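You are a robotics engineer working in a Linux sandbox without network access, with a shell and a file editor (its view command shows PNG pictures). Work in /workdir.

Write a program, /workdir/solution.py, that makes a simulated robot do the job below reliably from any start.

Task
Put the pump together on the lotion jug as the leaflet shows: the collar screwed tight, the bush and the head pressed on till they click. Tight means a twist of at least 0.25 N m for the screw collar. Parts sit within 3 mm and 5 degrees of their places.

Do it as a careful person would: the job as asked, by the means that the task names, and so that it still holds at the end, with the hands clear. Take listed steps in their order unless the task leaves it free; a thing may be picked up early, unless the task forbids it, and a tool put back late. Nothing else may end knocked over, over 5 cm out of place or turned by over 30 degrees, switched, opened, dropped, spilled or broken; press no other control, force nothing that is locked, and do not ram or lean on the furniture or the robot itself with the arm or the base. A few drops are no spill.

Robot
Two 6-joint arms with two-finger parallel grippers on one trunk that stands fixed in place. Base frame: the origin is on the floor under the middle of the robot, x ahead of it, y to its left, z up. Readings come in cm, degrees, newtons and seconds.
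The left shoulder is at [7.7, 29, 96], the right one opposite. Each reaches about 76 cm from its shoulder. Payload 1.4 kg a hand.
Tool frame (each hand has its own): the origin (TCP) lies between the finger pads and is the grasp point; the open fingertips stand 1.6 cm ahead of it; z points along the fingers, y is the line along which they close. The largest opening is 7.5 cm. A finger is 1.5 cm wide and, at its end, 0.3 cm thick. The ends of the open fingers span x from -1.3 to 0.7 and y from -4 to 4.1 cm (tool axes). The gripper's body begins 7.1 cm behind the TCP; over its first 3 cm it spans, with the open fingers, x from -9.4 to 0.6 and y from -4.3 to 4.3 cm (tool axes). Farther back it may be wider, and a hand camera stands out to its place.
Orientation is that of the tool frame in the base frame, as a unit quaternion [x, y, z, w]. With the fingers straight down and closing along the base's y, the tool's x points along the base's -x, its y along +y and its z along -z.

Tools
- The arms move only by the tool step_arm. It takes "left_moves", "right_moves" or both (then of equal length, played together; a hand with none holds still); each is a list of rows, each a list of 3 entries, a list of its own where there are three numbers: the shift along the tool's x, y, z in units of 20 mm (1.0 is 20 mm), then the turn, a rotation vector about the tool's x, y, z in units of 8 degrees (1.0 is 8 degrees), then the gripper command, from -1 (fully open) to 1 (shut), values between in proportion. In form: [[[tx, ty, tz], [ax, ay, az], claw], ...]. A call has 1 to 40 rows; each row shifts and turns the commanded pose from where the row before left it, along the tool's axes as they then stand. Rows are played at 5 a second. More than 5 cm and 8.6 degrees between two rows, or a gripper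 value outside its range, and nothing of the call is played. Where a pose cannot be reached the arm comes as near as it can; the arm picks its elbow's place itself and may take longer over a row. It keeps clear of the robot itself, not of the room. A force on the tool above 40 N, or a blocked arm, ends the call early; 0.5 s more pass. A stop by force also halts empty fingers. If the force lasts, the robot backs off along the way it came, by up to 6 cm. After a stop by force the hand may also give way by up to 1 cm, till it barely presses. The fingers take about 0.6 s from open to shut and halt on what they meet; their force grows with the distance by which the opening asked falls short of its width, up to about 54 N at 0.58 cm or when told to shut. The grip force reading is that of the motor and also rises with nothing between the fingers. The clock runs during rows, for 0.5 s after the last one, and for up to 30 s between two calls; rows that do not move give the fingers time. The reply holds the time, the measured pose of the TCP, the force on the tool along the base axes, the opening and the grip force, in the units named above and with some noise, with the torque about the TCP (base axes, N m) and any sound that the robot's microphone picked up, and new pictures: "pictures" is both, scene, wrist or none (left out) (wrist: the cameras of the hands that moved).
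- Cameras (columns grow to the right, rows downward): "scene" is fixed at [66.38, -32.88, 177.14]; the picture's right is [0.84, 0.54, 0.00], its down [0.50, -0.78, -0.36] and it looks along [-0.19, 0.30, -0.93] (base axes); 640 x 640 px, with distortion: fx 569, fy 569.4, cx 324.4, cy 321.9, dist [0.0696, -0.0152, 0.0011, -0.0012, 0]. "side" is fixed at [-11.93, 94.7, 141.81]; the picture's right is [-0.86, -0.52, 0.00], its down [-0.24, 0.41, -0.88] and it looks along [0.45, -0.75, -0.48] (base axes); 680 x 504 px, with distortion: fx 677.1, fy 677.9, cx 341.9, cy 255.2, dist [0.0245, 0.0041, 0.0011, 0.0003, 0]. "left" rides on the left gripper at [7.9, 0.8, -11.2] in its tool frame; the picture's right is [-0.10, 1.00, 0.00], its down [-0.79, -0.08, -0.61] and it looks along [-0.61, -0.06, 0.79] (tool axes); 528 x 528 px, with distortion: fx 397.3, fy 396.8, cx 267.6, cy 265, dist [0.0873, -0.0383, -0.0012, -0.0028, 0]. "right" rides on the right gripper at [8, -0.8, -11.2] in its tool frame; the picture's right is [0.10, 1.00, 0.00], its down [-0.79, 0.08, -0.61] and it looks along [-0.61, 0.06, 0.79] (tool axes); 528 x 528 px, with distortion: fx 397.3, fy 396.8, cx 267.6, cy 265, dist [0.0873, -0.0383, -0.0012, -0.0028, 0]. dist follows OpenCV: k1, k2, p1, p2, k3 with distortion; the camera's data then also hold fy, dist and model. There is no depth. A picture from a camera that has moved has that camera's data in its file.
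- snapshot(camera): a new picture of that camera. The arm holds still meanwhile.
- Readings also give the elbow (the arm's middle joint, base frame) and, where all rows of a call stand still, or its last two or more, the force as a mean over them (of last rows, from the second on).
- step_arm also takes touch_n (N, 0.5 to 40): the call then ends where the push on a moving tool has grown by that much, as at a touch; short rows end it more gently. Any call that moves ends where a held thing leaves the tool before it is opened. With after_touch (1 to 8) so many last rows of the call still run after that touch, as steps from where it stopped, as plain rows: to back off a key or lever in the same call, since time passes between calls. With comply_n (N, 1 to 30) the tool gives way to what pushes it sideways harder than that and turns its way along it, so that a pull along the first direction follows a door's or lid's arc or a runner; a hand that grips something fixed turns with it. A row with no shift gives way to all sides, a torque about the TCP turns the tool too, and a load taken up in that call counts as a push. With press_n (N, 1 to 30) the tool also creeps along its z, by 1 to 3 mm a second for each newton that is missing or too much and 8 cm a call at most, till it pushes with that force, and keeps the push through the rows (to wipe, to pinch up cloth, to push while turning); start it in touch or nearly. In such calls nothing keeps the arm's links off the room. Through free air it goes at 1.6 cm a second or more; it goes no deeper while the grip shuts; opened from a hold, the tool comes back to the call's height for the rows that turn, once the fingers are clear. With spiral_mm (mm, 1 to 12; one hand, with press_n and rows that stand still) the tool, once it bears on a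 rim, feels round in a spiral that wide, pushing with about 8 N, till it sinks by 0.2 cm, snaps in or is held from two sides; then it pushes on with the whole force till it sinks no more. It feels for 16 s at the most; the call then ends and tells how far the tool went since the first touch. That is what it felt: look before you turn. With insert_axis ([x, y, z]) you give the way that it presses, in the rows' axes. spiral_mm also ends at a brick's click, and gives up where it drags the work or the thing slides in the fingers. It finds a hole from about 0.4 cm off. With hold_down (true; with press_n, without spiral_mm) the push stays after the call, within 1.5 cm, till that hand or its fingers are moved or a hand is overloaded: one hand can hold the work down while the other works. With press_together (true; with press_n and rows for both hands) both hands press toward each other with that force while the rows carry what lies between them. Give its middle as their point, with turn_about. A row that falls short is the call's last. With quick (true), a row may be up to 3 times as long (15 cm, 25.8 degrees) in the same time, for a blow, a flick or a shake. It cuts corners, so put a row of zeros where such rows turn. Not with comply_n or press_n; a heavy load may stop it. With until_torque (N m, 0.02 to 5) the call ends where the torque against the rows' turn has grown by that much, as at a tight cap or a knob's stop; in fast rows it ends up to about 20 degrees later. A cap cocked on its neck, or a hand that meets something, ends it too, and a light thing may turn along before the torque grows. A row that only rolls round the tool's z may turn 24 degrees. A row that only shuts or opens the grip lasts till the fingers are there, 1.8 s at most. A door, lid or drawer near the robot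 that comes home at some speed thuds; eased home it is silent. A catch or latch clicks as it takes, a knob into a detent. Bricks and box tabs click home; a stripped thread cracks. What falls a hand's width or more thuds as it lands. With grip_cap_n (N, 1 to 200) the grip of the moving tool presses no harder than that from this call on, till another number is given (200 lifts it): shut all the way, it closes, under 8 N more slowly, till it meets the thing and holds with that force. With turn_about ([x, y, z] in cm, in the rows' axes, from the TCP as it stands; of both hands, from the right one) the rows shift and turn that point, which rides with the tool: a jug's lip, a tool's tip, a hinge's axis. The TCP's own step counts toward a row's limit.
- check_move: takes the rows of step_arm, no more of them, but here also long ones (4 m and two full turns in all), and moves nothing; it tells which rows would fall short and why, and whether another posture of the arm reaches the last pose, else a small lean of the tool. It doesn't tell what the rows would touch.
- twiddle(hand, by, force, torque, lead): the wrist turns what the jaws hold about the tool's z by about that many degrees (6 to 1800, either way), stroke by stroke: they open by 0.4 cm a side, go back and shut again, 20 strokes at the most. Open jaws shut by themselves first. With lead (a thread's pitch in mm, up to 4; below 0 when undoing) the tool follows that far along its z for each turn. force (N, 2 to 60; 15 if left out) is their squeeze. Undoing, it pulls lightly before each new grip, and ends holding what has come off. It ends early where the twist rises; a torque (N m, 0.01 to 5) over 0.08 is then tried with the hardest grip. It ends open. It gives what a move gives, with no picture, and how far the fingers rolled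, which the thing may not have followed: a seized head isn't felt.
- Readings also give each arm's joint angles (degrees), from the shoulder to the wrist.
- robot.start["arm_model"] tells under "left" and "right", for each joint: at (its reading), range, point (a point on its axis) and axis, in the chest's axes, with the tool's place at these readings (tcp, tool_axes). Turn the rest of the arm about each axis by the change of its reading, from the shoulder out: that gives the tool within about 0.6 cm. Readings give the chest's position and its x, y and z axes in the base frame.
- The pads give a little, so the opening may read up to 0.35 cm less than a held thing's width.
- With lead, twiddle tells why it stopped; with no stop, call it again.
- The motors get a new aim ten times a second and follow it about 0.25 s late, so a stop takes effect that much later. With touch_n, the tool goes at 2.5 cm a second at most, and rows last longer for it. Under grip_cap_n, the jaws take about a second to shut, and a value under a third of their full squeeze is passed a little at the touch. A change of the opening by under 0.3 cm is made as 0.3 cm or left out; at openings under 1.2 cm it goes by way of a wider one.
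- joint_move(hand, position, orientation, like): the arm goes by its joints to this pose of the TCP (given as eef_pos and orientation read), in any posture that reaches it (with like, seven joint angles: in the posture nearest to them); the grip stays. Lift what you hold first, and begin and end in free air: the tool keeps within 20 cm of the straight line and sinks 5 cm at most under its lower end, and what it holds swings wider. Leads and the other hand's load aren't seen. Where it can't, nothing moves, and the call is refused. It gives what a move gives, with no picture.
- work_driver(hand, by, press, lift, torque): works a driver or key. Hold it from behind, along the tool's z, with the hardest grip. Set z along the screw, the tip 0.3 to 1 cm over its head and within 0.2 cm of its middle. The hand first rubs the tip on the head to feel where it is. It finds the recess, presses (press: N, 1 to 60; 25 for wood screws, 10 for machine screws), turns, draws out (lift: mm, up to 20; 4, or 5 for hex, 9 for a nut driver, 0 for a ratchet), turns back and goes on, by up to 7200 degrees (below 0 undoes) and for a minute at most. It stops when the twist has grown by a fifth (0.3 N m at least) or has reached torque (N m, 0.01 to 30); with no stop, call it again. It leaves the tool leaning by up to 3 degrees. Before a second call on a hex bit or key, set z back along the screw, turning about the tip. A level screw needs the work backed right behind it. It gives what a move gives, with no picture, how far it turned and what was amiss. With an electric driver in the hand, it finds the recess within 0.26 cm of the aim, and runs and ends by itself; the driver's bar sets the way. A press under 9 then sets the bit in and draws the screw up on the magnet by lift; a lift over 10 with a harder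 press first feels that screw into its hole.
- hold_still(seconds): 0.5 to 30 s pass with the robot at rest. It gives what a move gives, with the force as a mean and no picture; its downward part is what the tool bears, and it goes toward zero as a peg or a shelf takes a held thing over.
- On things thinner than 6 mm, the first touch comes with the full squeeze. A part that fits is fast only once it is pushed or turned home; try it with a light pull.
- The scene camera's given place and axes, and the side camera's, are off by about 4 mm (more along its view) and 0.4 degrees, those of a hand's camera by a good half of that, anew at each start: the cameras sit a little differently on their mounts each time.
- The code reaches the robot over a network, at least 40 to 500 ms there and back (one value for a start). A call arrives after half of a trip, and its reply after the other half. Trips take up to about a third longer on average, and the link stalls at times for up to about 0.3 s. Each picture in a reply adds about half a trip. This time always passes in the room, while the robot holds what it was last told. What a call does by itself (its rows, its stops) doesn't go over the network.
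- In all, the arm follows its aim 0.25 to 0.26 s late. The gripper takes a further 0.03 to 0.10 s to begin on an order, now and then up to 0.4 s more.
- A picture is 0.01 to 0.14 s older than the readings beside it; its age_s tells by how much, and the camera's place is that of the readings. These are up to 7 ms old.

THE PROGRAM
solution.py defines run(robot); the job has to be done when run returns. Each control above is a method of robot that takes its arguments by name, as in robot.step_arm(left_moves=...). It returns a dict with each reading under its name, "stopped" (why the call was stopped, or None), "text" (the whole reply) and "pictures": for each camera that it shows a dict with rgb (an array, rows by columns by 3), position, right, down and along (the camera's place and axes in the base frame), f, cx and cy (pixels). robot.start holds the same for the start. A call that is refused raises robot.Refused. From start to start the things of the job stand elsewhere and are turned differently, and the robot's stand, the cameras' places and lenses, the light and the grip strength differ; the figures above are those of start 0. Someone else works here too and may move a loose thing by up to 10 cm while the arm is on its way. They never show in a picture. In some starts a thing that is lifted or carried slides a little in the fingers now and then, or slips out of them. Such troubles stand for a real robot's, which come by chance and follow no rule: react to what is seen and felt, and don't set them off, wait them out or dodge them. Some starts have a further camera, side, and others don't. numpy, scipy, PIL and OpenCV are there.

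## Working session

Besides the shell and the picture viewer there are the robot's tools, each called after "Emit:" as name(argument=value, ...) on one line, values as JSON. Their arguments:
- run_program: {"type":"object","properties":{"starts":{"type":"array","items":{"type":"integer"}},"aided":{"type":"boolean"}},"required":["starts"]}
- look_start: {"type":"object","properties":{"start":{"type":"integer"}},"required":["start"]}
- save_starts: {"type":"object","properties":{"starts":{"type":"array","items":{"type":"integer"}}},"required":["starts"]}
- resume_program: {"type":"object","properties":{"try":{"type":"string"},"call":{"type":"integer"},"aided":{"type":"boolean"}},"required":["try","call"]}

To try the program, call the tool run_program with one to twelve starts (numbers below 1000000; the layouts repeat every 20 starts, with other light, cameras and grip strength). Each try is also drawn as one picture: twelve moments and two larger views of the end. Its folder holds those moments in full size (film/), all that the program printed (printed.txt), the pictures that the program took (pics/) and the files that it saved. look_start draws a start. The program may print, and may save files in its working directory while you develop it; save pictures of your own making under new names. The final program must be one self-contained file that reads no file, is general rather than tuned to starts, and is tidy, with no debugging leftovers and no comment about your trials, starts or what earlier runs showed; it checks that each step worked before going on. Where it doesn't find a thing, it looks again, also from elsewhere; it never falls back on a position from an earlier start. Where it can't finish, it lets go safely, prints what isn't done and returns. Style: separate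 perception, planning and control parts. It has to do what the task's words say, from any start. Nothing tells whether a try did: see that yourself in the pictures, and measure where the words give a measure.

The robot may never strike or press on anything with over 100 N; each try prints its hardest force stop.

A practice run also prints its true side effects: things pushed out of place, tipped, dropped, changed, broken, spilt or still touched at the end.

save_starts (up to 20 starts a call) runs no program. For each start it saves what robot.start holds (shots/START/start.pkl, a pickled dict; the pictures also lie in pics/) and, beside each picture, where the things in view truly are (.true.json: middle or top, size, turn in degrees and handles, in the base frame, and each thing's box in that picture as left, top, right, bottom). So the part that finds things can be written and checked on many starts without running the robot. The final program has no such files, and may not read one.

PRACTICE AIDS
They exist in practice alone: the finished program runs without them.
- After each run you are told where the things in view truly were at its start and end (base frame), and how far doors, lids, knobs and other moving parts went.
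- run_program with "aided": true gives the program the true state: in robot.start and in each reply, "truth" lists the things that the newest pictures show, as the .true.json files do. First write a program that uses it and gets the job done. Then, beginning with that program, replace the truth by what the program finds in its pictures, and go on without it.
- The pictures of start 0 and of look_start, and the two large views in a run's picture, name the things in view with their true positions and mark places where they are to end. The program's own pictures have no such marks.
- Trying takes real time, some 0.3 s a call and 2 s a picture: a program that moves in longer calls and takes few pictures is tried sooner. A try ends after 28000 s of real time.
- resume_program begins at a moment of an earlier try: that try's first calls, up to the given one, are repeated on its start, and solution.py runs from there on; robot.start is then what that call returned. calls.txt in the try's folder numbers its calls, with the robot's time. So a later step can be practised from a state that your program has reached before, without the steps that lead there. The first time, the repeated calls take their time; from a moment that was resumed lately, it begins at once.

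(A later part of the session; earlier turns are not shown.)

```bash
cd /workdir && cat src/m_planner.py
```

```text
# ======================================================================================
# Planning: clearance, routes, grasps and viewpoints
# ======================================================================================

BITES = ((-0.2, 0.0), (-0.1, 0.45), (0.0, 0.85), (0.15, 1.15))       # x and z of the spot on the pads
BALL_BITES, WALL_BITES = BITES + ((0.35, 1.3),), BITES + ((0.27, 1.28), (0.4, 1.35))
STEEPEST_CANT = 0.85            # sine of the angle by which one finger may be above the other
APPROACH = 5.0                  # how far back along the fingers a reach begins
CRUISE = 9.5                    # height over the table at which the hands travel, above any loose part
DEAREST, DETOUR = 9.0, 1.5      # the highest cost of a transfer, and the cost of laying a part down between two
DROPS = (0.0, 0.3, 0.6, 1.0)    # heights from which a part may be let go where the fingers stand out under it
LEVERS = np.array([55, 55, 45, 25, 20, 12])     # how far the hand may be from each joint


def thinned(points, spacing):
    return points[np.unique(np.round(points / spacing), axis=0, return_index=True)[1]]


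def finger_points(shape):
    points = np.vstack([shape.corners, shape.edges[shape.creased, 0], shape.skin[:, 0]])
    near_tip = points[:, 2] > -1.5
    inner_face = shape.skin[(np.abs(shape.skin[:, 0, 1]) < 0.25) & (shape.skin[:, 0, 2] <= -1.5), 0]
    return np.vstack([shape.corners, thinned(points[near_tip], 0.45), thinned(points[~near_tip], 1.2),
                      thinned(inner_face, 0.7)])


FINGER_POINTS = [finger_points(finger(side, FINGERTIP)) for side in SIDES]
PALM_POINTS = thinned(np.vstack([PALM.edges[:, 0], PALM.skin[:, 0]]), 2.0)
CAMERA_POINTS = np.vstack([CAMERA_BODY.corners, CAMERA_BODY.edges[:, 0]])
PAD_CORNERS = np.array([(0.67, 0, FINGERTIP), (-0.41, 0, FINGERTIP), (-1.55, 0, 0.3), (-6.8, 0, -6.1)])
BODY_CORNERS = np.array([(x, y * side, z) for x, y, z in ((9.6, 0.8, -11.2), (-9.5, 5.6, -4.8)) for side in SIDES])


def pad_points(opening):
    return np.vstack([points + [0, side * opening / 2, 0] for points, side in zip(FINGER_POINTS, SIDES)])


def bulk(scene, hand, q, opening):
    """Balls, as rows of x, y, z and radius, that cover an arm as the robot does in keeping its arms apart."""
    tool, joints, _ = scene.arms[hand].chain.links(q)
    limbs = [(*point, 6.0) for a, b in zip(joints[1:3], joints[2:4]) for point in np.linspace(a, b, 5)[1:]]
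    half = opening / 2
    balls = np.array([(-0.3, half, 0, 1.6), (-2, half + 0.5, -3.2, 2.8), (-4.4, 2, -8, 5.8)])
    balls = np.vstack([balls, balls * [1, -1, 1, 1], (-4.4, 0, -14, 5), (*scene.mounts[hand][:3, 3], 3.5)])
    balls[:, :3] = apply(tool, balls[:, :3])
    return np.vstack([limbs, (*joints[4], 6.5), balls])


class Room:
    """What one hand has to keep clear of: the things, and the other arm as it is or as it is going to be."""

    def __init__(self, scene, hand, without=(), other_bulk=None):
        self.scene, self.hand, self.other_bulk = scene, hand, other_bulk
        if other_bulk is None:
            self.other_bulk = bulk(scene, other(hand), scene.arms[other(hand)].q, scene.openings[other(hand)])
        self.solids = [(solid, inv(pose), apply(pose, solid.centre))
                       for shape, pose in scene.solids([*without, scene.held_by(hand)]) for solid in shape.solids]
        self.body = np.vstack([PALM_POINTS, apply(scene.mounts[hand], CAMERA_POINTS)])

    def arm_gap(self, q):
        mine, others = bulk(self.scene, self.hand, q, self.scene.openings[self.hand]), self.other_bulk
        return float((np.linalg.norm(mine[:, None, :3] - others[:, :3], axis=2) - mine[:, 3:] - others[:, 3]).min())

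    def distance(self, points, enough=3.0):
        nearest = min(enough, points[:, 2].min() - TABLE)
        low, high = points.min(0), points.max(0)
        for solid, back, centre in self.solids:
            if np.linalg.norm(centre - np.clip(centre, low, high)) < solid.radius + nearest:
                near = points[np.sum((points - centre) ** 2, 1) < (solid.radius + max(nearest, 0)) ** 2]
                if len(near):
                    nearest = min(nearest, solid.distance(apply(back, near)).min())
        return float(nearest)

    def clearance(self, tools, opening, load=np.zeros((0, 3)), enough=3.0):
        """The least gap around the hand, and what it carries, at these poses of the tool."""
        front = np.vstack([pad_points(opening), load])
        for tool in np.reshape(tools, (-1, 4, 4)):
            enough = self.distance(apply(tool, front), enough)
            enough = self.distance(apply(tool, self.body), enough + 0.3) - 0.3
        return enough


def plan_route(scene, hand, goal):
    """Joint waypoints to the goal: straight if that is free, else with the arm lifted between."""
    arm, room, held = scene.arms[hand], Room(scene, hand), scene.held_by(hand)
    load = apply(scene.belief.poses[held], thinned(SHAPES[held].skin[:, 0], 0.9)) if held else np.zeros((0, 3))

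    @cache
    def waypoint(end, lift):
        q = (arm.q, goal)[end] + np.array([0, -1, 0, 0.7, 0, 0]) * lift * DEG
        return np.clip(q, arm.chain.limits[0] + 2 * DEG, arm.chain.limits[1] - 2 * DEG) if lift else q

    @cache
    def free(a, b):
        """The least gap on a straight way, which is looked at the more closely the tighter it gets."""
        start, end, share, least = waypoint(*a), waypoint(*b), 0.0, np.inf
        length = np.abs(end - start) @ LEVERS + 1e-6
        while True:
            q = start + min(share, 1) * (end - start)
            tool = arm.pose_at(q)
            height = apply(tool, np.vstack([load, FINGERTIP * UP]))[:, 2].min() - TABLE
            clearance = min(room.clearance(tool, scene.openings[hand], load), room.arm_gap(q))
            least = min(least, clearance, 2.0 + 0.25 * (height - CRUISE) if a[0] != b[0] else np.inf)
            if share >= 1:
                return least
            share += 1.5 * max(clearance, 0.8) / length

    ends = [free((end, 0), (end, 0)) for end in (0, 1)]
    best = (-np.inf, None)
    for first, last in sorted(product((0, 5, 11, 19, 30), repeat=2), key=lambda lifts: sum(lifts) + max(lifts)):
        stops = [(0, 0), (0, first), (1, last), (1, 0)]
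        wanted = [0.7 * ends[0], min(2.0, 0.7 * ends[0] + first, 0.7 * ends[1] + last), 0.7 * ends[1]]
        spare = min(free(a, b) - min(want, want / 0.7) for a, b, want in zip(stops, stops[1:], wanted))
        if spare > best[0]:
            best = (spare, [waypoint(*stop) for stop in dict.fromkeys(stops)][1:])
        if spare > -0.02:
            break
    return best[1]


@dataclass
class Hold:
    """A way to hold a part: the tool in the part's frame, short of the part's own symmetry."""
    tool: np.ndarray
    width: float
    cost: float
    makeshift: bool = False


@cache
def holds(name):
    part, found = PARTS[name], []
    if part.form == "ball":
        return [Hold(frame([-x, 0, -z]), part.grips[0][1], 0.1 * z + 4 * max(x - 0.15, 0)) for x, z in BALL_BITES]
    arounds = range(-180, 180, 15) if part.form == "keyed" else [0]
    bites, slack = (WALL_BITES, 0.55) if part.wall else (BITES, 0.3)
    options = product(enumerate(part.grips), arounds, range(-150, 151, 10), bites, {part.wall, -part.wall})
    for (rank, (height, width)), around, lean, (x, z), y in options:
        tool = frame([0, 0, height]) @ pointing(around * DEG, lean * DEG) @ frame([-x, y, -z])
        risk = max(min(abs(around), 180 - abs(around)) - part.sway, 0) / 15
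        if (risk <= 1 and part.shape.distance(apply(tool, pad_points(width + slack))).min() > 0.06
                and PALM.distance(apply(inv(tool), part.shape.corners)).min() > 0.3):
            cost = 0.4 * rank + 0.4 * z + 3.5 * max(x - 0.15, 0) + 0.3 * abs(np.sin(around * DEG)) + 1.2 * risk
            found.append(Hold(tool, width, cost))
    for side, around in product(SIDES, range(10)) if part.flange else ():
        height, radius, thickness = part.flange
        tool = spin(around * DEG) @ frame([0, 0, height]) @ spin(side * np.pi / 2, (1, 0, 0))
        found.append(Hold(backed(tool, FINGERTIP + radius), thickness, 1.8))
    return found


def makeshift_holds(name, pose):
    """Holds round the middle of a part from all sides. The wider a hold, the more the part has to turn in settling."""
    shape, found = SHAPES[name], []
    for azimuth, lean, (x, z) in product(range(0, 360, 15), range(-50, 61, 10), BITES):
        tool = frame(shape.centre, pose[:3, :3].T) @ pointing(azimuth * DEG, lean * DEG) @ frame([-x, 0, -z])
        across = apply(inv(tool), shape.corners)[:, 1]
        if (width := np.ptp(across)) < WIDEST - 1.5:
            found.append((tool @ frame([0, across.min() + width / 2, 0]), width, z))
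    narrowest = min(width for _, width, _ in found)
    return [Hold(tool, width, 1.0 + z + 3 * min(width - narrowest, 1.5), makeshift=True) for tool, width, z in found]


@cache
def symmetries(name):
    """The changes of a part's frame that leave it the same."""
    part, azimuths = PARTS[name], np.arange(0, 360, 10) * DEG
    if part.form == "ball":
        return np.array([spin(azimuth) @ spin(cant * DEG, (1, 0, 0)) @ pointing(0, lean * DEG)
                         for azimuth, cant, lean in product(azimuths, (0, 18, -18, 30, -30), range(0, 61, 10))])
    same = [spin(azimuth) for azimuth in azimuths] if part.form == "round" else [np.eye(4)]
    return np.array(same + [FLIP @ T for T in same if part.reversible])


def like(name, pose, reference):
    """Of the poses that leave a part the same, the one nearest to the reference."""
    part = PARTS[name]
    if part.form == "ball":
        return frame(pose[:3, 3], reference[:3, :3])
    if part.reversible and pose[:3, 2] @ reference[:3, 2] < 0:
        pose = pose @ FLIP
    if part.form == "round":
        return frame(pose[:3, 3], rot_between(reference[:3, 2], pose[:3, 2]) @ reference[:3, :3])
    return pose


def difference(name, pose, reference):
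    """How far a part is from a reference pose, in cm and in degrees."""
    step = gap(like(name, pose, reference), reference)
    return size(step[:3]), size(step[3:]) / DEG


def lifted(tools, height):
    return frame([0, 0, height]) @ tools


def backed(tools, distance):
    return tools @ frame([0, 0, -distance])


def lowest(name, pose):
    return apply(pose, SHAPES[name].corners)[:, 2].min()


def posture_cost(arm, tools, others):
    """How awkward the tool's poses are for the arm, given the other poses that go with each."""
    q, room = arm.solve(tools)
    for poses in others:
        room = np.minimum(room, arm.solve(poses)[1])
    cost = sum(weight * np.maximum(1 - room / (ample * DEG), 0) ** 2 for weight, ample in ((1.4, 14), (0.8, 30)))
    cost += 0.15 * q[..., 5] ** 2 + 0.5 * (q[..., 4] - np.pi / 2) ** 2 + 8.0 * tools[..., 2, 1] ** 2
    return np.where((room > 1.5 * DEG) & (np.abs(tools[..., 2, 1]) < STEEPEST_CANT), cost, np.inf)


def mishap_cost(scene, hand, tools):
    """The cost of trying much the same poses as have gone wrong before."""
    cost = np.zeros(len(tools))
    for failed in (tool for each, tool in scene.mishaps if each == hand):
        nearby = np.linalg.norm(tools[:, :3, 3] - failed[:3, 3], axis=1) < 5
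        cost += nearby * (0.2 + 0.7 * np.exp(-2 * np.sum((tools - failed)[:, :3, :3] ** 2, (1, 2))))
    return cost


def tightness_cost(clearance, wanted):
    return 1.5 * max(1 - clearance / wanted, 0) ** 2 + 12 * max(0.08 - clearance, 0)


@dataclass
class Stance:
    """Where the tool is as the fingers shut or open, and how wide they are to be when open."""
    tool: np.ndarray
    opening: float
    cost: float
    height: float = 0.0


class Site:
    """A place where a hand is to take or leave a part. Each hold has a rough cost there, until it is rated closely."""

    def __init__(self, scene, hand, name, pose, ways, heights=(0.0,)):
        self.scene, self.hand, self.name, self.pose, self.holds, self.heights = scene, hand, name, pose, ways, heights
        pose = frame(pose[:3, 3]) if PARTS[name].form == "ball" else pose
        self.tools = (pose @ symmetries(name))[None] @ np.array([hold.tool for hold in ways])[:, None]
        self.rough = np.full(self.tools.shape[:2], np.inf)
        likely = (self.tools[..., 2, 2] < 0.15) & (np.abs(self.tools[..., 2, 1]) < STEEPEST_CANT) & self.off_floor()
        tools = self.tools[likely]
        self.rough[likely] = self.rate_roughly(scene.arms[hand], tools) + mishap_cost(scene, hand, tools)
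        self.costs, self.stances = self.rough.min(1), {}

    @cached_property
    def room(self):
        return Room(self.scene, self.hand, [self.name])

    def off_floor(self):
        """Which of the poses keep the hand from digging into what is under the part."""
        rows, widths = self.tools[..., 2, :], np.array([[hold.width] for hold in self.holds])
        depth = [np.min(rows @ np.c_[corners, np.ones(len(corners))].T, -1) for corners in (PAD_CORNERS, BODY_CORNERS)]
        fingers = depth[0] - np.abs(rows[..., 1]) * (widths / 2 + 0.4)
        return np.minimum(fingers + 0.3 - self.scene.support(self.pose[:3, 3]), depth[1] - TABLE) > -self.heights[-1]

    def rate(self, index):
        """Finds the best stance for a hold."""
        best = Stance(None, 0, np.inf)
        for k in np.argsort(self.rough[index]):
            if self.rough[index, k] >= best.cost:
                break
            stance = self.rate_closely(self.tools[index, k], self.holds[index])
            stance.cost += self.rough[index, k]
            best = min(best, stance, key=lambda each: each.cost)
        self.stances[index], self.costs[index] = best, best.cost


class OnTable(Site):
    def rate_roughly(self, arm, tools):
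        return posture_cost(arm, tools, [lifted(tools, 2.5), backed(tools, APPROACH)]) + 1.2 * (1 + tools[:, 2, 2])

    def rate_closely(self, tool, hold):
        stances = []
        for height, (slack, cost) in product(self.heights, ((1.5, 0.0), (0.8, 0.5))):
            pose, opening = lifted(tool, height), min(hold.width + slack, WIDEST)
            clearance = self.room.clearance([pose, backed(pose, 1.5), backed(pose, APPROACH)], opening, enough=0.5)
            clearance = min(clearance, self.room.clearance(pose, hold.width, enough=0.5))
            cost += 3 * height + tightness_cost(clearance, 0.45) + 4 * np.clip(0.22 - clearance, 0, 0.12)
            stances.append(Stance(tool, opening, cost, height))
            if clearance > 0.25:
                break
        return min(stances, key=lambda stance: stance.cost)


class OnJug(Site):
    def __init__(self, scene, hand, name, ways):
        super().__init__(scene, hand, name, seat_pose(scene, name), ways, PARTS[name].let_go)

    def rate_roughly(self, arm, tools):
        low = lifted(tools, self.heights[0])
        high = entry_pose(self.scene, self.name, clear_height(self.scene, self.name)) @ inv(self.pose) @ tools
        cost = posture_cost(arm, low, [high, backed(low, APPROACH)])
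        crossing = np.maximum(SIDES[HANDS.index(self.hand)] * tools[:, 1, 2], 0)
        seen_end_on = unit(tools[:, :3, :3] @ self.scene.mounts[self.hand][:3, 3])[:, 2] > np.cos(29 * DEG)
        cost += 1.5 * (np.arccos(-tools[:, 2, 2]) - 20 * DEG) ** 2 + 12 * crossing ** 2
        return cost + (4.0 if shiny(self.name) else 1.5) * seen_end_on

    def rate_closely(self, tool, hold):
        stances, opening = [], min(hold.width + 1.0, WIDEST)
        for rank, height in enumerate(self.heights):
            pose = lifted(tool, height)
            clearance = min(self.room.clearance(pose, width, enough=0.3) for width in (hold.width, opening))
            stances.append(Stance(tool, opening, 0.25 * rank + tightness_cost(clearance, 0.25), height))
            if clearance > 0.2:
                break
        return min(stances, key=lambda stance: stance.cost)


class InHand:
    """Stands in for the site of a part that is held already."""

    def __init__(self, scene, hand, name):
        pose = scene.belief.poses[name]
        tool = frame(-pose[:3, 3]) if PARTS[name].form == "ball" else inv(pose)
        self.holds = [Hold(tool, scene.openings[hand] + 0.1, 0.0)]
        self.costs, self.stances = np.zeros(1), {0: Stance(None, 0, 0.0)}


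@dataclass
class Transfer:
    """A hand's way with a part from one site to the next. The cost is that of all the way to the jug."""
    hand: str = None
    hold: Hold = None
    take: Stance = None
    leave: Stance = None
    target: Site = None
    cost: float = np.inf


def likely_chain(legs):
    """The cost of the chain of transfers that seems cheapest, and for each leg its hand, hold, start and end."""
    onward = [(0.0, [])] * max(len(ends) for _, ends in legs[-1].values())
    for leg in reversed(legs):
        options = []
        for hand, (starts, ends) in leg.items():
            leaving = np.array([end.costs + cost for end, (cost, _) in zip(ends, onward)])
            holding = [hold.cost for hold in starts[0].holds]
            costs = np.array([start.costs for start in starts]) + leaving.min(0) + holding
            ways = costs.argmin(1)
            options.append([(costs[k, way], [(hand, way, starts[k], ends[end]), *onward[end][1]])
                            for k, (way, end) in enumerate(zip(ways, leaving[:, ways].argmin(0)))])
        onward = [min(each, key=lambda option: option[0]) for each in zip(*options)]
    return onward[0]


def plan_chain(legs, detour, limit):
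    """The first transfer of the cheapest chain, if that costs less than the limit.

    Each leg gives, for each hand that may do it, the sites where it may start and those where it may end.
    """
    while True:
        cost, chain = likely_chain(legs)
        cost += detour * (len(legs) - 1)
        if cost >= limit:
            return Transfer()
        unrated = [(site, way) for _, way, *sites in chain for site in sites if way not in site.stances]
        if not unrated:
            hand, way, start, end = chain[0]
            return Transfer(hand, start.holds[way], start.stances[way], end.stances[way], end, cost)
        for site, way in unrated:
            site.rate(way)


def cheapest(options):
    return min(options, key=lambda option: option.cost)


def top_of(scene, name):
    return apply(scene.pose(name), [0, 0, SHAPES[name].corners[:, 2].max()])


def mouth(scene, name):
    """The middle of the top of the thing that centres a part."""
    return top_of(scene, PARTS[name].onto)


def seat_pose(scene, name):
    """Where a part is to end: upright over the neck, its front toward the label."""
    pose = scene.pose("jug") @ frame([0, 0, PARTS[name].seat]) @ spin(np.pi)
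    pose[:2, 3] = mouth(scene, name)[:2]
    return pose


def entry_pose(scene, name, height):
    """Where a part is to be on its way down: over its seat, and in line with the stem if that has come to lean."""
    pose, middle, onto = lifted(seat_pose(scene, name), height), mouth(scene, name), scene.pose(PARTS[name].onto)
    return frame(middle, rot_between(UP, onto[:3, 2])) @ frame(-middle) @ pose if tilt(onto) > 3.5 * DEG else pose


def height_over_seat(scene, name):
    return scene.pose(name)[2, 3] - seat_pose(scene, name)[2, 3]


def miss(scene, name):
    """The level shift that brings a part's axis into the middle of the mouth that it has to pass."""
    pose, middle = like(name, scene.pose(name), np.eye(4)), mouth(scene, name)
    return middle - pose[:3, 3] - pose[:3, 2] * (middle[2] - pose[2, 3]) / pose[2, 2]


def clear_height(scene, name):
    """How high over its seat a part has to be, to pass over all that is fitted."""
    top = max(apply(scene.pose(each), SHAPES[each].corners)[:, 2].max() for each in scene.assembly() if each != name)
    return max(top - lowest(name, seat_pose(scene, name)) + 1.5, PARTS[name].let_go[-1] + 1.0)


def free_spots(scene, name):
    """For each hand, a level spot with room all round and within easy reach."""
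    grid = table_grid((scene.front_edge() + 9, 62), (-46, 46), 1.0).reshape(-1, 3)
    grid[:, 2] = scene.support(grid)
    room = np.full(len(grid), SHAPES[name].radius + 3.5)
    for thing in scene.things([name]):
        local = apply(inv(scene.pose(thing)), grid + [0, 0, 0.3])
        if thing in BOARDS:
            room = np.minimum(room, 2.0 + np.abs(np.abs(local[:, :2]).max(1) - 12.75))
        room = np.min([room] + [solid.distance(local) for solid in SHAPES[thing].solids[thing in BOARDS:]], axis=0)
    return [grid[np.argmax(room - 0.1 * np.linalg.norm(grid[:, :2] - [38, 20 * side], axis=1))] for side in SIDES]


def spare_places(scene, name):
    """The poses in which a part can be laid down for a while."""
    others, rails = scene.solids([name]), [apply(scene.pose(BOARDS[0]), RAILS)] * (name == "gasket")
    for spot, rest in product(free_spots(scene, name) + rails, list(resting_poses(name))):
        points = apply(frame(spot) @ rest, SHAPES[name].corners) + [0, 0, 0.35]
        steady = np.ptp(points[:, 2]) < 8
        if steady and all(shape.distance(apply(inv(place), points)).min() > 0.3 for shape, place in others):
            yield frame(spot) @ rest


def stood_at(name, pose, spot):
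    """A part turned as in the pose, with its origin over a spot and its lowest point at the spot's height."""
    pose = frame(spot, pose[:3, :3])
    return lifted(pose, spot[2] - lowest(name, pose))


def askew(name, place, pose):
    """A resting pose, tipped toward the way in which the part is turned now, no farther than it can rock back from."""
    turn = rot_vector(rot_between(pose[2, :3], place[2, :3]))
    tipped = place @ frame(R=rot(turn / max(1, size(turn) / (30 * DEG))))
    return stood_at(name, tipped, [*place[:2, 3], lowest(name, place)])


class Logistics:
    """The ways of a part to the jug: straight there, or by way of one or two places on the table."""

    def __init__(self, scene, name, detour):
        self.scene, self.name, self.detour = scene, name, detour

    def sources(self, ways):
        scene, name = self.scene, self.name
        if holder := scene.belief.parents[name]:
            return {holder: InHand(scene, holder, name)}
        return {hand: OnTable(scene, hand, name, scene.pose(name), ways) for hand in HANDS}

    @cached_property
    def places(self):
        return list(spare_places(self.scene, self.name))

    @cached_property
    def stops(self):
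        scene, name = self.scene, self.name
        return {hand: [OnTable(scene, hand, name, pose, holds(name)) for pose in self.places] for hand in HANDS}

    def landings(self):
        """The places as they are, and for a part that is tilted or upside down, as it can be left to rock into them."""
        name, pose = self.name, self.scene.pose(self.name)
        yield self.places
        if PARTS[name].form == "keyed" and 6 * DEG < tilt(pose) < 33 * DEG:
            yield [place if tilt(place) > DEG else askew(name, place, pose) for place in self.places]
        elif PARTS[name].form == "keyed" and tilt(pose) > 150 * DEG:
            yield [askew(name, place, pose) for place in self.places]

    def direct(self, sources, limit=DEAREST):
        leg = {hand: ([source], [OnJug(self.scene, hand, self.name, source.holds)]) for hand, source in sources.items()}
        return plan_chain([leg], self.detour, limit)

    def relay(self, sources, best):
        """A way by the table if there is one that is cheaper than the best so far, else that."""
        scene, name, stops = self.scene, self.name, self.stops
        between = {hand: (stops[hand], stops[hand]) for hand in HANDS}
        last = {hand: (stops[hand], [OnJug(scene, hand, name, holds(name))]) for hand in HANDS}
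        for places in filter(None, self.landings()):
            first = {hand: ([source], [OnTable(scene, hand, name, pose, source.holds, DROPS) for pose in places])
                     for hand, source in sources.items()}
            for legs in ([first, last], [first, between, last]):
                limit = min(best.cost, len(legs) * (DEAREST + self.detour))
                best = cheapest([best, plan_chain(legs, self.detour, limit)])
        return best

    def anyhow(self, sources):
        """A way to put a held part down much as it hangs in the hand, to settle as it will."""
        (hand, source), scene, name, sites = *sources.items(), self.scene, self.name, []
        for spot, lean in product(free_spots(scene, name), (0, 15, 30, 45)):
            tool = pointing(heading(spot - scene.arms[hand].chain.base), lean * DEG)
            pose = stood_at(name, tool @ scene.belief.poses[name], spot)
            sites.append(OnTable(scene, hand, name, pose, source.holds, DROPS))
        return plan_chain([{hand: ([source], sites)}], self.detour, np.inf)


def plan_move(scene, name, direct=True, relays=0):
    """The next transfer of a part: onto the jug if that is easy enough, else to a better place on the table.

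    The more relays there have been, the less is a further one worth.
    """
    ways = Logistics(scene, name, DETOUR * (1 + relays))
    sources = ways.sources(holds(name))
    best = ways.direct(sources) if direct else Transfer()
    if best.cost > 5.0:
        best = ways.relay(sources, best)
    if not scene.is_loose(name):
        return best if best.hand else ways.anyhow(sources)
    if best.hand is None:
        best = ways.direct(sources, 2 * DEAREST)
    if best.hand is None or best.take.cost > DEAREST:
        best = ways.relay(ways.sources(makeshift_holds(name, scene.pose(name))), best)
    return best


def plan_reach(scene, name, point, spot, opening, sweep=0.0):
    """The hand, and the turn of its tool, that best brings a spot of the tool to a point over the jug.

    The tool has to be able to turn clockwise by the sweep from there.
    """
    best = (np.inf, None, None)
    for hand in HANDS:
        arm, room = scene.arms[hand], Room(scene, hand, [name])
        ahead = heading(point - arm.chain.base) + sweep / 2
        options = np.array(list(product(np.arange(-40, 41, 10), np.arange(10, 51, 5)))) * DEG
        tools = np.array([[frame(point) @ pointing(ahead + turn - part * sweep, lean) @ frame(-np.array(spot))
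                           for part in (0, 0.5, 1)] for turn, lean in options])
        costs = posture_cost(arm, tools, [backed(tools, APPROACH)]).max(1) + 3 * options[:, 1] ** 2
        for index in np.argsort(costs):
            if costs[index] < best[0]:
                cost = costs[index] + tightness_cost(room.clearance(tools[index], opening, enough=0.6), 0.6)
                best = (cost, hand, tools[index, 0, :3, :3]) if cost < best[0] else best
    return best[1:]


def plan_view(scene, hand, point, distance, lean=25, swing=0, other_bulk=None):
    """Joint angles from which the hand's camera has the point in the free part of its picture.

    The hand comes from its shoulder's side, swung round by so many degrees.
    """
    arm, room = scene.arms[hand], Room(scene, hand, other_bulk=other_bulk)
    azimuth = heading(point - arm.chain.base) + swing * DEG
    options = product(range(-90, 91, 10), range(-5, 61, 5), (1, 1.15, 1.35, 1.7, 2.2))
    options = np.array(list(options)) * [DEG, DEG, distance]
    spot = scene.mounts[hand][:3, :3] @ unit([0, -0.3, 1])
    tools = np.array([frame(point) @ pointing(azimuth + turn, slant) @ frame(-scene.mounts[hand][:3, 3] - far * spot)
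                      for turn, slant, far in options])
    costs = (posture_cost(arm, tools, []) + 3 * options[:, 0] ** 2 + 3 * (options[:, 1] - lean * DEG) ** 2
             + 2 * (options[:, 2] / distance - 1))
    for index in np.argsort(costs)[:np.isfinite(costs).sum()]:
        q = arm.solve(tools[index])[0]
        if room.arm_gap(q) > 1.8 and room.clearance(tools[index], scene.openings[hand]) > 2.0:
            return q
    return None
```

```bash
cd /workdir && cat src/s_looking.py src/f_scene.py
```

```text
# ======================================================================================
# The job 1: looking
# ======================================================================================

def observe(cell, hand):
    """Brings the scene up to date from a hand's camera. Gives the view, and what it found to be there or gone."""
    scene, view = cell.scene, cell.look(hand)
    if hand not in scene.registered and not view.register():
        raise Setback(f"the {hand} camera does not make out the workplace")
    scene.registered.add(hand)
    seen = view.study(scene.things())
    furniture = [seen[name] for name in FURNITURE]
    if False in furniture:
        jug = scene.pose("jug")
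        find_workplace(cell.look("scene"))
        if size(gap(jug, scene.pose("jug"))[:3]) > 1.0:
            raise Setback("the jug has been moved")
        if furniture.count(False) > max(1, furniture.count(True)):
            scene.belief.distrust(hand)
            scene.registered.remove(hand)
            raise Setback(f"the {hand} camera has lost its bearings")
    for name, there in seen.items():
        if there is False and scene.is_loose(name) and find_part(view, name):
            seen[name] = True
    return view, seen


def look_at(cell, hand, point, distance, lean=10, swing=0):
    """Takes a hand's camera to where it sees the point, and enters the missing parts that it shows."""
    cell.park(other(hand))
    goal = plan_view(cell.scene, hand, point, distance, lean, swing)
    if goal is None:
        return None
    cell.arms[hand].travel(goal)
    view = observe(cell, hand)[0]
    for name in PARTS:
        if not cell.scene.knows(name):
            find_part(view, name)
    return view


def overviews(cell):
    """Views of the whole table: from the fixed cameras with the arms here or there, then from the hands."""
    for spot in PARKS:
        for hand in HANDS:
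            cell.park(hand, spot)
        for source in cell.scene.fixed_cameras:
            yield cell.look(source)
    for hand, side in zip(HANDS, SIDES):
        cell.arms[hand].go_to(frame([34, 16 * side, 112]) @ pointing(-20 * side * DEG, 0))
        yield cell.look(hand)
        cell.park(hand)


def survey(cell):
    """Finds the furniture, ties both hands' cameras to it, and looks over the boards."""
    scene = cell.scene
    for hand in HANDS:
        for spot in PARKS:
            cell.park(hand, spot)
            if cell.look(hand).calibrate():
                break
    if not any(find_workplace(view) for view in overviews(cell)):
        raise Setback("the jug, its holder, the leaflet and the boards were not all found")
    for hand, name in zip(HANDS, BOARDS):
        jug, middle = apply(scene.pose("jug"), [0, 0, -2]), scene.pose(name)[:3, 3]
        for point, distance, lean in ((jug, 26, 15), (middle + [8, 0, 0], 30, 10), (middle - [7, 0, 0], 30, 0)):
            with suppress(Setback):
                look_at(cell, hand, point, distance, lean)
    for name in PARTS:
        if not scene.knows(name):
            search_table(cell, name)


def places_to_search(cell, name):
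    """Where a part was last seen, where the fixed cameras show its colour, and then all the table."""
    scene = cell.scene
    if name in scene.lost:
        yield np.r_[scene.lost[name][:2, 3], TABLE + 1]
    for hand in HANDS:
        cell.park(hand)
    for source in scene.fixed_cameras:
        yield from likely_spots(cell.look(source), name)[:4]
    grid = table_grid((scene.front_edge() + 8, 82), (-56, 57), 16, 1.0).reshape(-1, 3)
    yield from sorted(grid, key=lambda point: (point[1] < 0, point[0], point[1]))


def nearer_hand(scene, point):
    return HANDS[int(point[1] < scene.pose("jug")[1, 3] * 0.5)]


def search_table(cell, name, swing=0):
    for point in places_to_search(cell, name):
        with suppress(Setback):
            look_at(cell, nearer_hand(cell.scene, point), point, 27, swing=swing)
        if cell.scene.knows(name):
            return True
    return False


def search(cell, name):
    """Finds a part whose place is not known: on the jug if it was last seen there, else on the table."""
    scene, neck, off_axis = cell.scene, cell.scene.pose("jug")[:3, 3], cell.scene.off_axis(name)
    for hand in HANDS if off_axis < 3 else ():
        view = look_at(cell, hand, neck + 2 * UP, 18, 20)
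        if view and see_on_jug(scene, [view], name, clear_height(scene, name)):
            return
    for swing in (0, 50, -50):
        if search_table(cell, name, swing):
            return
        if off_axis < 1.2 and (PARTS[name].sunk or PARTS[name].form == "ball" and "thud" not in scene.sounds):
            return enter_seated(scene, name)        # let go over its seat and nowhere else now, it has gone in
    raise Impasse(f"the {name} is nowhere to be seen")


def see_on_jug(scene, views, name, highest, yaws=range(0, 360, 20)):
    """Looks for a part on the jug's axis, up to a height over its seat. One that has sunk out of sight is not found."""
    part, seat = PARTS[name], seat_pose(scene, name)
    if part.form == "ball":
        if not part.sunk and any(shows_at(view, name, mouth(scene, name)) for view in views):
            enter_seated(scene, name)
        return scene.knows(name)
    seats = [seat @ spin(yaw * DEG) for yaw in yaws] if part.form == "keyed" else [seat]
    heights = {0.0, *np.arange(part.waits, highest + 0.5, 0.5)}
    if find_on_jug(views, name, [lifted(pose, height) for pose in seats for height in heights]) and part.sunk:
        if apply(scene.pose(name), part.shape.corners)[:, 2].max() < mouth(scene, name)[2] + 1.0:
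            enter_seated(scene, name)
    return scene.knows(name)


def enter_seated(scene, name):
    scene.belief.put(name, inv(scene.pose("jug")) @ seat_pose(scene, name), doubts(name, 0.1, 2, rolled=True), "jug")


def take_stations(cell, hand, tools, point, opening=None):
    """Brings a hand to the first of the poses, and the other to where it sees the point, clear of all of them."""
    scene, arm = cell.scene, cell.arms[hand]
    cell.park(other(hand))
    arm.go_to(tools[0], opening)
    busy = np.vstack([bulk(scene, hand, q, arm.opening + 1) for q in arm.model.solve(np.array(tools))[0]])
    goal = plan_view(scene, other(hand), point, 17, other_bulk=busy)
    if goal is not None:
        cell.arms[other(hand)].travel(goal)
# ======================================================================================
# Perception 3: the scene, kept up to date from readings and pictures
# ======================================================================================

FARTHEST = 48.0     # how far away a hand's camera can still make out a part


def lens(hand):
    return hand + " camera"


def tilt(pose):
    return angle_between(pose[:3, 2], UP)


def table_grid(xs, ys, spacing, height=0.0):
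    axes = np.arange(*xs, spacing), np.arange(*ys, spacing), TABLE + height
    return np.stack(np.meshgrid(*axes, indexing="ij"), -1)[:, :, 0]


def shiny(name):
    return PAINTED.get(name) == "steel"


def doubts(name, shift, turn_degrees, rolled=False):
    """A covariance in a thing's own axes, without the turns that do not show. The spring's roll does show."""
    form = PARTS[name].form if name in PARTS else "keyed"
    degrees = np.broadcast_to(turn_degrees, 3) * ([form != "ball"] * 2 + [form == "keyed" or name == "spring"])
    return spread(shift, [*degrees[:2], 100 if rolled and name == "spring" else degrees[2]])


def shown(name, covariance):
    mask = np.sign(doubts(name, 1, 1))
    return mask @ covariance @ mask


def level_doubts(name, pose, shift, turn_degrees):
    """Like doubts, for a thing that slides and turns on a level surface."""
    covariance = restated(spread((shift, shift, 0.02), (0.2, 0.2, turn_degrees)), inv(pose))
    return shown(name, covariance) + doubts(name, 0, 0, rolled=True)


class Scene:
    """Where everything is, as far as it has been seen."""

    def __init__(self, start):
        self.belief, self.openings, self.mounts, self.whites = Belief(), {}, {}, {}
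        self.registered, self.lost, self.mishaps = set(), {}, []
        self.sounds, self.latched = [], set()
        self.fixed_cameras = [source for source in ("scene", "side") if source in start["pictures"]]
        chest = frame(start["chest position"], Rotation.from_matrix(np.array(start["chest axes"]).T).as_matrix())
        for hand in HANDS:
            reading = tool_pose(start, hand)
            self.belief.add_arm(hand, ArmErrors(Chain(start["arm_model"][hand], chest), reading))
            self.mounts[hand] = inv(reading) @ Picture(start["pictures"][hand]).told_pose
            self.belief.put(lens(hand), self.mounts[hand], spread(0.22, 0.25), hand)
            self.openings[hand] = start[hand + "_grip_width"]
        for source in self.fixed_cameras:
            self.belief.put(lens(source), Picture(start["pictures"][source]).told_pose, spread((0.5, 0.5, 0.9), 0.5))
        self.arms = self.belief.arms

    def note(self, reply):
        for hand in HANDS:
            before = self.arms[hand].q
            self.arms[hand].read(tool_pose(reply, hand))
            self.belief.arm_moved(hand, np.maximum(np.abs(self.arms[hand].q - before) - 0.08 * DEG, 0))
            self.openings[hand] = reply[hand + "_grip_width"]
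        for sound in filter(None, (reply.get("heard") or "").split(", ")):
            self.sounds.append(sound)
            if sound == "snap":
                self.latched.add("head" if self.off_axis("head") < 4 else "bush")
            elif sound == "pop":        # the bush has the weaker catch
                self.latched.discard("bush")

    def lose(self, name):
        self.lost[name] = self.pose(name)
        self.belief.forget(name)

    def last_pose(self, name):
        return self.pose(name) if self.knows(name) else self.lost.get(name)

    def off_axis(self, name):
        """How far from the jug's axis a part is, or was last seen."""
        pose = self.last_pose(name)
        return np.inf if pose is None else size((pose - self.pose("jug"))[:2, 3])

    def jolt(self):
        """Allows for the jug and the parts on it having been touched."""
        self.belief.loosen("jug", spread((0.05, 0.05, 0), (0, 0, 0.6)))
        for name in self.assembly()[1:]:
            self.belief.loosen(name, doubts(name, 0.04, 0.6))

    def pose(self, name):
        return self.belief.pose(name)

    def knows(self, name):
        return name in self.belief.poses

    def things(self, without=()):
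        return [name for name in SHAPES if self.knows(name) and name not in without]

    def held_by(self, hand):
        return next((name for name in PARTS if self.belief.parents.get(name) == hand), None)

    def assembly(self):
        return ["jug"] + [name for name in PARTS if self.belief.parents.get(name) == "jug"]

    def is_loose(self, name):
        return name in PARTS and self.knows(name) and self.belief.parents[name] is None

    def slack(self, name):
        """How far a thing may have shifted unnoticed, as a covariance in its own axes."""
        parent = self.belief.parents[name]
        if parent in HANDS:
            held, spins = self.belief.poses[name], doubts(name, 0, (0, 0, 5), rolled=True)
            lever = carry(np.zeros(3), held[:3, 3])
            between_pads = lever @ spread((0.4, 0.05, 0.4), (1.2, 7, 1.2)) @ lever.T
            return shown(name, restated(between_pads, inv(held))) + spins
        if name == "piston" == self.assembly()[-1]:
            lever = carry(PISTON_FOOT, np.zeros(3))
            return lever @ doubts(name, 0.04, 6) @ lever.T
        if parent is None and name != "holder":
            return level_doubts(name, self.pose(name), 0.15 if name == "jug" else 0.4, 7 if name in PARTS else 1.5)
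        return None

    def hand_solids(self, hand, tool=None, opening=None):
        """Fingers, palm and camera, as they are or as they would be."""
        tool, opening = (self.pose(hand), self.openings[hand]) if tool is None else (tool, opening)
        fingers = [(shape, tool @ frame([0, side * opening / 2, 0])) for shape, side in zip(FINGERS, SIDES)]
        return fingers + [(PALM, tool), (CAMERA_BODY, tool @ self.mounts[hand])]

    def arm_solids(self, hand):
        joints = self.arms[hand].chain.links(self.arms[hand].q)[1]
        limbs = [(LIMB, frame(a, rot_between(UP, b - a))) for a, b in zip(joints[1:3], joints[2:4])]
        return self.hand_solids(hand) + limbs

    def solids(self, without=()):
        return [(SHAPES[name], self.pose(name)) for name in self.things(without)]

    def lies_level(self, name, pose):
        """Whether a part at this pose is clear of all edges and things that could prop it up."""
        points = apply(pose, SHAPES[name].corners)
        points = (points[:, None] + 0.4 * np.array([(1, 0, 0), (-1, 0, 0), (0, 1, 0), (0, -1, 0)])).reshape(-1, 3)
        floors = self.support(points)
        points[:, 2] = floors + 0.3
        return np.ptp(floors) == 0 and all(shape.distance(apply(inv(place), points)).min() > 0.1
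                                           for shape, place in self.solids([name]))

    def front_edge(self):
        """The x before which no table is to be expected."""
        return min(self.pose(name)[0, 3] for name in BOARDS) - 17.0

    def support(self, points, fixtures=False):
        """The height of the table or board under each point, or of the board's fixtures too."""
        heights = np.full(np.shape(points)[:-1], TABLE)
        for name in filter(self.knows, BOARDS):
            local = apply(inv(self.pose(name)), points) * [1, 1, 0]
            for solid in SHAPES[name].solids[:None if fixtures else 1]:
                over = solid.distance(local + [0, 0, solid.centre[2]]) < 0
                heights[over] = TABLE + BOARD_THICKNESS + solid.centre[2] * 2 * (solid.centre[2] > 0)
        return heights


class View:
    """A picture together with the scene that it shows."""

    def __init__(self, scene, source, data):
        self.scene, self.belief, self.source, self.camera = scene, scene.belief, source, lens(source)
        self.picture, self.supports = Picture(data), {}
        if source in HANDS:
            scene.arms[source].read(self.picture.told_pose @ inv(scene.mounts[source]))

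    @property
    def pose(self):
        return self.belief.pose(self.camera)

    def hider(self, without=()):
        """A test for which points (in the camera's frame) lie behind something else."""
        solids = self.scene.solids(without)
        for hand in HANDS:
            solids += self.scene.hand_solids(hand)[:2] if hand == self.source else self.scene.arm_solids(hand)
        camera = self.pose
        solids = [(shape, inv(pose) @ camera) for shape, pose in solids]

        def hidden(points):
            behind = (points[:, 1] > 0.27 * points[:, 2]) & (self.source in HANDS)
            for shape, back in solids:
                if not behind.all():
                    behind[~behind] = shape.blocks(apply(back, points[~behind]), back[:3, 3])
            return behind
        return hidden

    def sees(self, points, without=()):
        """The pixels of points in the base frame, and which of them are in plain view."""
        points = apply(inv(self.pose), points)
        pixels = self.picture.project(points)
        seen = (points[..., 2] > 3) & self.picture.holds(pixels)
        if seen.any():
            seen[seen] = ~self.hider(without)(points[seen])
        return pixels, seen

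    @cached_property
    def tints(self):
        """The picture's colours against white, which is told from the table and the boards."""
        soft = cv2.GaussianBlur(self.picture.rgb.astype(np.float32), (0, 0), 1.0)
        ground = table_grid((32, 80), (-50, 50), 2.0).reshape(-1, 3)
        ground[:, 2] = self.scene.support(ground)
        pixels, seen = self.sees(ground)
        if seen.sum() > 60 or self.source not in self.scene.whites:
            colours = np.where(ground[seen, 2:] > TABLE, BOARD_COLOUR, TABLE_COLOUR)
            whites = sample(soft, pixels[seen]) / colours if seen.any() else soft.reshape(-1, 3) + 1
            self.scene.whites[self.source] = np.median(whites / whites[:, 1:2], 0) * np.percentile(whites[:, 1], 65)
        red, green, blue = cv2.split(np.log(soft / self.scene.whites[self.source].astype(np.float32) + 0.06))
        return np.dstack([red - green, blue - green, (red + green + blue) / 3])

    def likeness(self, name, pixels):
        """How well the colours at these pixels suit a thing, from 0 to 1."""
        tints = sample(self.tints, pixels)
        low, high = np.array(PAINTS[PAINTED[name]]).T
        softness = np.array([0.022, 0.022, 0.12]) * (1 + np.maximum(-0.7 - tints[..., 2:], 0) * [2.5, 2.5, 0])
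        return np.exp(-0.5 * np.sum(((tints - np.clip(tints, low, high)) / softness) ** 2, -1))

    def colour_shares(self, name, pose):
        """How much of what is seen inside a thing's outline, and just around it, has that thing's colour."""
        hidden, shares = self.hider([name]), []
        for points in silhouette(SHAPES[name], pose):
            pixels = self.picture.project(points)
            pixels = pixels[self.picture.holds(pixels) & ~hidden(points)]
            shares.append(float(self.likeness(name, pixels).mean()) if len(pixels) > 4 else 0.5)
        return shares

    def relief(self, name):
        return self.picture.wires if name == "spring" else self.picture.edges

    def fit(self, name, guess=None, covariance=None):
        if guess is None:
            guess, covariance = self.belief.between(self.camera, name)[0], self.belief.doubt(self.camera, name)
        return Fitter(self.picture, self.relief(name), SHAPES[name], guess, covariance, self.hider([name])).best()

    def take_in(self, name, fit):
        distance, pixel = np.linalg.norm(fit.pose[:3, 3]), fit.pose[2, 3] / self.picture.focal[0]
        radius = min(SHAPES[name].radius, 0.25 * distance)
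        nuisance = spread(0.005 + 0.08 * abs(pixel), 0.2 * abs(pixel) / radius / DEG)
        nuisance[:3, :3] += np.outer(fit.pose[:3, 3], fit.pose[:3, 3]) * (0.2 * pixel / radius) ** 2
        if self.source not in HANDS:
            nuisance += spread((0.35, 0.35, 2), 0.6)
        self.belief.absorb(self.camera, name, fit, nuisance)

    def bears_out(self, name, fit):
        """Whether a fit is a true sight of the thing."""
        held = self.belief.parents.get(name) in HANDS
        beyond_doubt = name not in PARTS or fit.support > (0.55 if held else 0.68) and fit.count > 100
        return (fit.support > (0.4 if shiny(name) else 0.47) and fit.surprise < 24 and fit.count >= 14
                and (beyond_doubt or self.colour_shares(name, fit.pose)[0] > 0.25))

    def measure(self, name):
        """Refines a known thing's pose. Gives True if it is there, False if not, None if one cannot tell."""
        guess, doubt = self.belief.between(self.camera, name)[0], self.belief.doubt(self.camera, name)
        if name in PARTS and (size(guess[:3, 3]) > FARTHEST or PARTS[name].sunk and name in self.scene.assembly()):
            return None
        fit, slack = self.fit(name, guess, doubt), self.scene.slack(name)
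        if fit.count < 14 or fit.share_seen < 0.2:
            return None
        seen = self.bears_out(name, fit)
        onlooker = name == self.scene.held_by(other(self.source))
        if slack is not None and not onlooker and (not seen or fit.support < 0.6):
            again = self.fit(name, guess, doubt + restated(slack, guess))
            if again.support > max(0.55, fit.support + 0.12) and self.bears_out(name, again):
                self.belief.loosen(name, slack)
                fit, seen = again, True
        self.supports[name] = fit.support * seen
        if seen:
            self.take_in(name, fit)
            return True
        gone = fit.count > 60 and fit.support < 0.35 if name in FURNITURE else self.colour_shares(name, guess)[0] < 0.2
        return False if gone and fit.share_seen > 0.5 else None

    def study(self, names):
        return {name: self.measure(name) for name in names if self.scene.knows(name)}

    def register(self):
        """Finds where the camera is while its arm's errors are unknown: most of the furniture has to agree."""
        before = self.belief.saved()
        fits = {name: self.fit(name) for name in FURNITURE}
        for first in sorted(fits, key=lambda name: -fits[name].support * min(fits[name].count, 200)):
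            seen = list(self.study(dict.fromkeys([first, *FURNITURE])).values())
            if seen.count(True) >= 2 + 2 * seen.count(False):
                return True
            self.belief.restore(before)
        return False

    def calibrate(self):
        """Finds from the empty fingers how the hand's camera sits on its mount."""
        half = self.scene.openings[self.source] / 2
        fingers = Shape([Hull(solid.corners() + [0, side * half, 0])
                         for shape, side in zip(FINGERS, SIDES) for solid in shape.solids], 0.1, 3.0)
        fingers.creased[:] = False
        guess, doubt = self.belief.between(self.camera, self.source)[0], self.belief.doubt(self.camera, self.source)
        fit = Fitter(self.picture, self.picture.edges, fingers, guess, doubt,
                     lambda points: points[:, 1] > 0.25 * points[:, 2]).best()
        if fit.support > 0.4:
            self.belief.absorb(self.camera, self.source, fit, spread(0.015, 0.08))
        return fit.support > 0.4
```

```bash
cd /workdir && cp -r src src_v8 && grep -n "clip" runs/045_start351/log.txt | cut -c1-220 | head -60; cat runs/045_start351/printed.txt | tail -20
```

```text
18:[21]   found clip [ 67.54 -35.6   75.25] tilt 30 support 0.87
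21:[24] KNOWN ['gasket', 'barrel', 'steel ball', 'spring', 'piston', 'bush', 'collar', 'blue ball', 'clip', 'head']
217:[274]   look right holder 0.84/1/264, left board 0.75/0/244, right board 0.75/9/320, leaflet 0.52/6/247, leaflet 0.58/1/249, jug? 0.50/0/60, collar 0.73/4/320, blue ball 0.95/0/20, clip 0.69/2/52, head 0.69/0/212
218:[276]   look right holder 0.81/0/263, left board 0.80/0/158, right board 0.65/4/320, leaflet 0.55/4/206, leaflet 0.65/1/206, jug? 0.67/2/54, collar 0.70/3/320, blue ball 0.96/0/20, clip? 0.43/0/26, head 0.71/1/175
219:[278]   look right holder 0.84/1/209, left board 0.88/0/107, right board 0.70/4/320, leaflet 0.31/4/108, leaflet 0.64/20/109, jug? 0.77/2/48, collar 0.65/2/320, blue ball 0.93/0/18, clip 0.63/0/28, head 0.62/1/137
222:[282]   look right holder 0.81/2/245, left board 0.70/2/150, right board 0.58/3/320, right board 0.67/1/320, leaflet? 0.07/0/28, jug? 0.28/1/37, collar 0.72/0/320, blue ball 0.27/0/22, blue ball 0.98/0/21, clip 0.40/
282:[406]   look right right board 0.86/3/194, blue ball 0.75/5/47, clip 0.79/2/172, head 0.79/2/163
283:[408]   look right right board 0.77/1/176, blue ball 0.69/3/54, clip 0.61/2/187, head 0.67/5/153
284:[410]   look right right board 0.78/3/160, blue ball 0.65/3/52, clip 0.61/2/183, head 0.54/3/146, head 0.56/1/146
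287:[414]   look right right board 0.88/4/174, blue ball 0.96/2/40, clip 0.63/4/223, head 0.76/2/72
300:[426] clip OnTable r 7.8 15/40>-44/41 h0.0 w3.5
301:[426] CHECKPOINT before take clip 426 real 964 cpu 113
302:[430]   look right right board 0.87/2/185, leaflet? 0.24/0/80, leaflet? 0.50/1/81, clip 0.72/9/262, head? 1.00/1/10
303:[432]   look right right board 0.82/1/159, leaflet? 0.25/0/55, leaflet? 0.47/1/60, clip 0.48/7/261, clip 0.60/3/293, head? 0.21/0/10
304:[434]   look right right board 0.70/1/146, leaflet? 0.30/0/38, leaflet? 0.37/1/43, clip 0.47/7/258, clip 0.50/7/290
307:[436] SETBACK clip the fingers did not shut on the clip
308:[440] clip OnTable r 8.7 15/40>-42/41 h0.0 w3.6
309:[440] CHECKPOINT before take clip 440 real 987 cpu 120
310:[443]   look right right board 0.91/1/179, leaflet 0.29/0/80, leaflet 0.55/2/80, clip? 0.06/0/260, clip? 0.35/8/254
311:[443]   found clip [ 69.41 -36.19  75.28] tilt 90 support 0.76
312:[443] SETBACK clip the clip does not lie as it seemed to
313:[445] clip OnTable r 28.8 -65/52>-61/52 h0.3 w2.6
314:[445] CHECKPOINT before take clip 445 real 998 cpu 125
315:[448]   look right right board 0.91/4/181, clip 0.84/6/320
316:[450]   look right right board 0.91/1/143, clip 0.81/6/320
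317:[452]   look right right board 0.96/3/123, clip 0.81/15/320
320:[456]   look right right board 1.00/16/97, clip 0.89/3/320
321:[456] clip OnTable r 19.0 ->-60/53 h0.0 w2.6
322:[456] CHECKPOINT before set_down clip 456 real 1013 cpu 128
323:[458]   look right right board 0.76/6/320, clip 0.84/2/320, head 0.58/1/111, head 0.63/1/112
324:[460]   look right right board 0.75/2/320, clip 0.84/1/320, head 0.75/1/130
325:[464]   look right right board 0.76/3/320, clip 0.85/2/320, head 0.69/1/156
326:[464] clip OnTable l 15.8 -62/53>-61/52 h0.3 w2.6
327:[464] CHECKPOINT before take clip 464 real 1026 cpu 131
328:[469]   look left right board 0.79/9/320, clip 0.88/3/317, head 0.79/0/157
329:[471]   look left right board 0.78/9/320, clip 0.87/6/320, head 0.66/0/132
330:[473]   look left right board 0.77/6/320, clip 0.79/4/320, head 0.75/0/112
333:[477]   look left right board 0.80/11/320, clip 0.79/1/320, head 0.67/2/108
334:[477] clip OnTable l 11.5 ->-60/52 h0.6 w2.6
335:[477] CHECKPOINT before set_down clip 477 real 1040 cpu 134
336:[479]   look left holder 0.79/2/320, left board 0.72/6/320, right board 0.97/1/178, leaflet 0.94/8/125, jug? 0.33/1/44, clip 0.75/1/320
337:[481]   look left holder 0.70/2/214, left board 0.67/8/320, right board 0.95/3/161, leaflet 0.93/4/78, jug? 0.43/1/24, clip 0.79/0/320
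338:[485]   look left holder 0.83/2/320, left board 0.77/5/320, right board 0.96/0/176, leaflet 0.95/6/138, jug? 0.61/1/70, collar? 0.96/0/11, clip 0.88/0/320
339:[485] clip OnJug l 5.0 -60/19>-48/80 h0.1 w2.6
340:[485] CHECKPOINT before take clip 485 real 1054 cpu 138
341:[488]   look left left board 0.88/2/320, leaflet 1.00/1/22, clip 0.76/3/279
342:[490]   look left left board 0.85/6/320, leaflet? 1.00/0/12, clip 0.78/1/320
343:[492]   look left left board 0.83/6/293, clip 0.81/0/320
346:[496]   look left left board 0.82/6/320, leaflet 1.00/0/18, clip 0.83/3/298
347:[496] clip OnJug l 1.7 ->-49/80 h0.1 w2.6
348:[496] CHECKPOINT before put_on clip 496 real 1063 cpu 139
349:[499]   look left leaflet 1.00/0/45, piston 0.90/6/79, bush 0.66/6/208, clip 0.80/0/299
350:[500]   look right holder 1.00/0/27, left board 0.78/1/320, leaflet 0.73/23/320, jug 0.65/1/266, barrel? 0.79/0/60, piston 0.73/2/114, bush 0.81/0/176, collar 0.76/0/271, blue ball? 0.70/1/10, clip 0.77/0/125
351:[503]   look left leaflet 1.00/3/46, barrel 0.77/3/109, piston 0.94/2/79, bush 0.77/3/230, clip 0.82/0/299
352:[504]   look right holder? 1.00/0/25, left board 0.83/0/320, leaflet 0.71/12/315, jug 0.67/1/264, barrel? 0.77/0/65, piston 0.66/1/103, bush 0.79/0/180, collar 0.77/1/292, blue ball? 0.59/0/11, clip 0.84/1/123
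354:[507]   look left leaflet 1.00/1/49, barrel 0.88/1/114, piston 0.91/2/79, bush 0.82/2/238, collar 0.82/1/74, clip 0.81/0/289
355:[508]   look right holder? 0.99/0/25, left board 0.83/2/320, leaflet 0.70/10/312, jug 0.69/1/265, barrel? 0.75/0/61, piston 0.62/0/83, bush 0.80/0/180, collar 0.79/0/292, clip 0.83/0/123
357:[511]   look left leaflet 1.00/1/48, barrel 0.87/2/113, piston 0.92/1/79, bush 0.80/2/239, collar 0.77/0/50, clip 0.80/0/299
358:[512]   look right holder? 1.00/0/25, left board 0.82/0/320, leaflet 0.70/9/313, jug 0.70/1/264, barrel? 0.80/0/62, piston 0.65/1/86, bush 0.81/0/180, collar 0.79/0/293, clip 0.87/0/124
361:[515]   look left leaflet 1.00/4/48, barrel? 0.72/1/46, piston 0.53/2/58, bush 0.76/1/178, collar 0.88/2/150, clip 0.57/1/187, clip 0.78/1/187
clip: the fingers did not shut on the clip
clip: the clip does not lie as it seemed to
clip: the arm has fallen short of a pose
clip: the clip is not in the fingers as it was
clip: the clip is not in the fingers as it was
clip: the clip is not where it was
```

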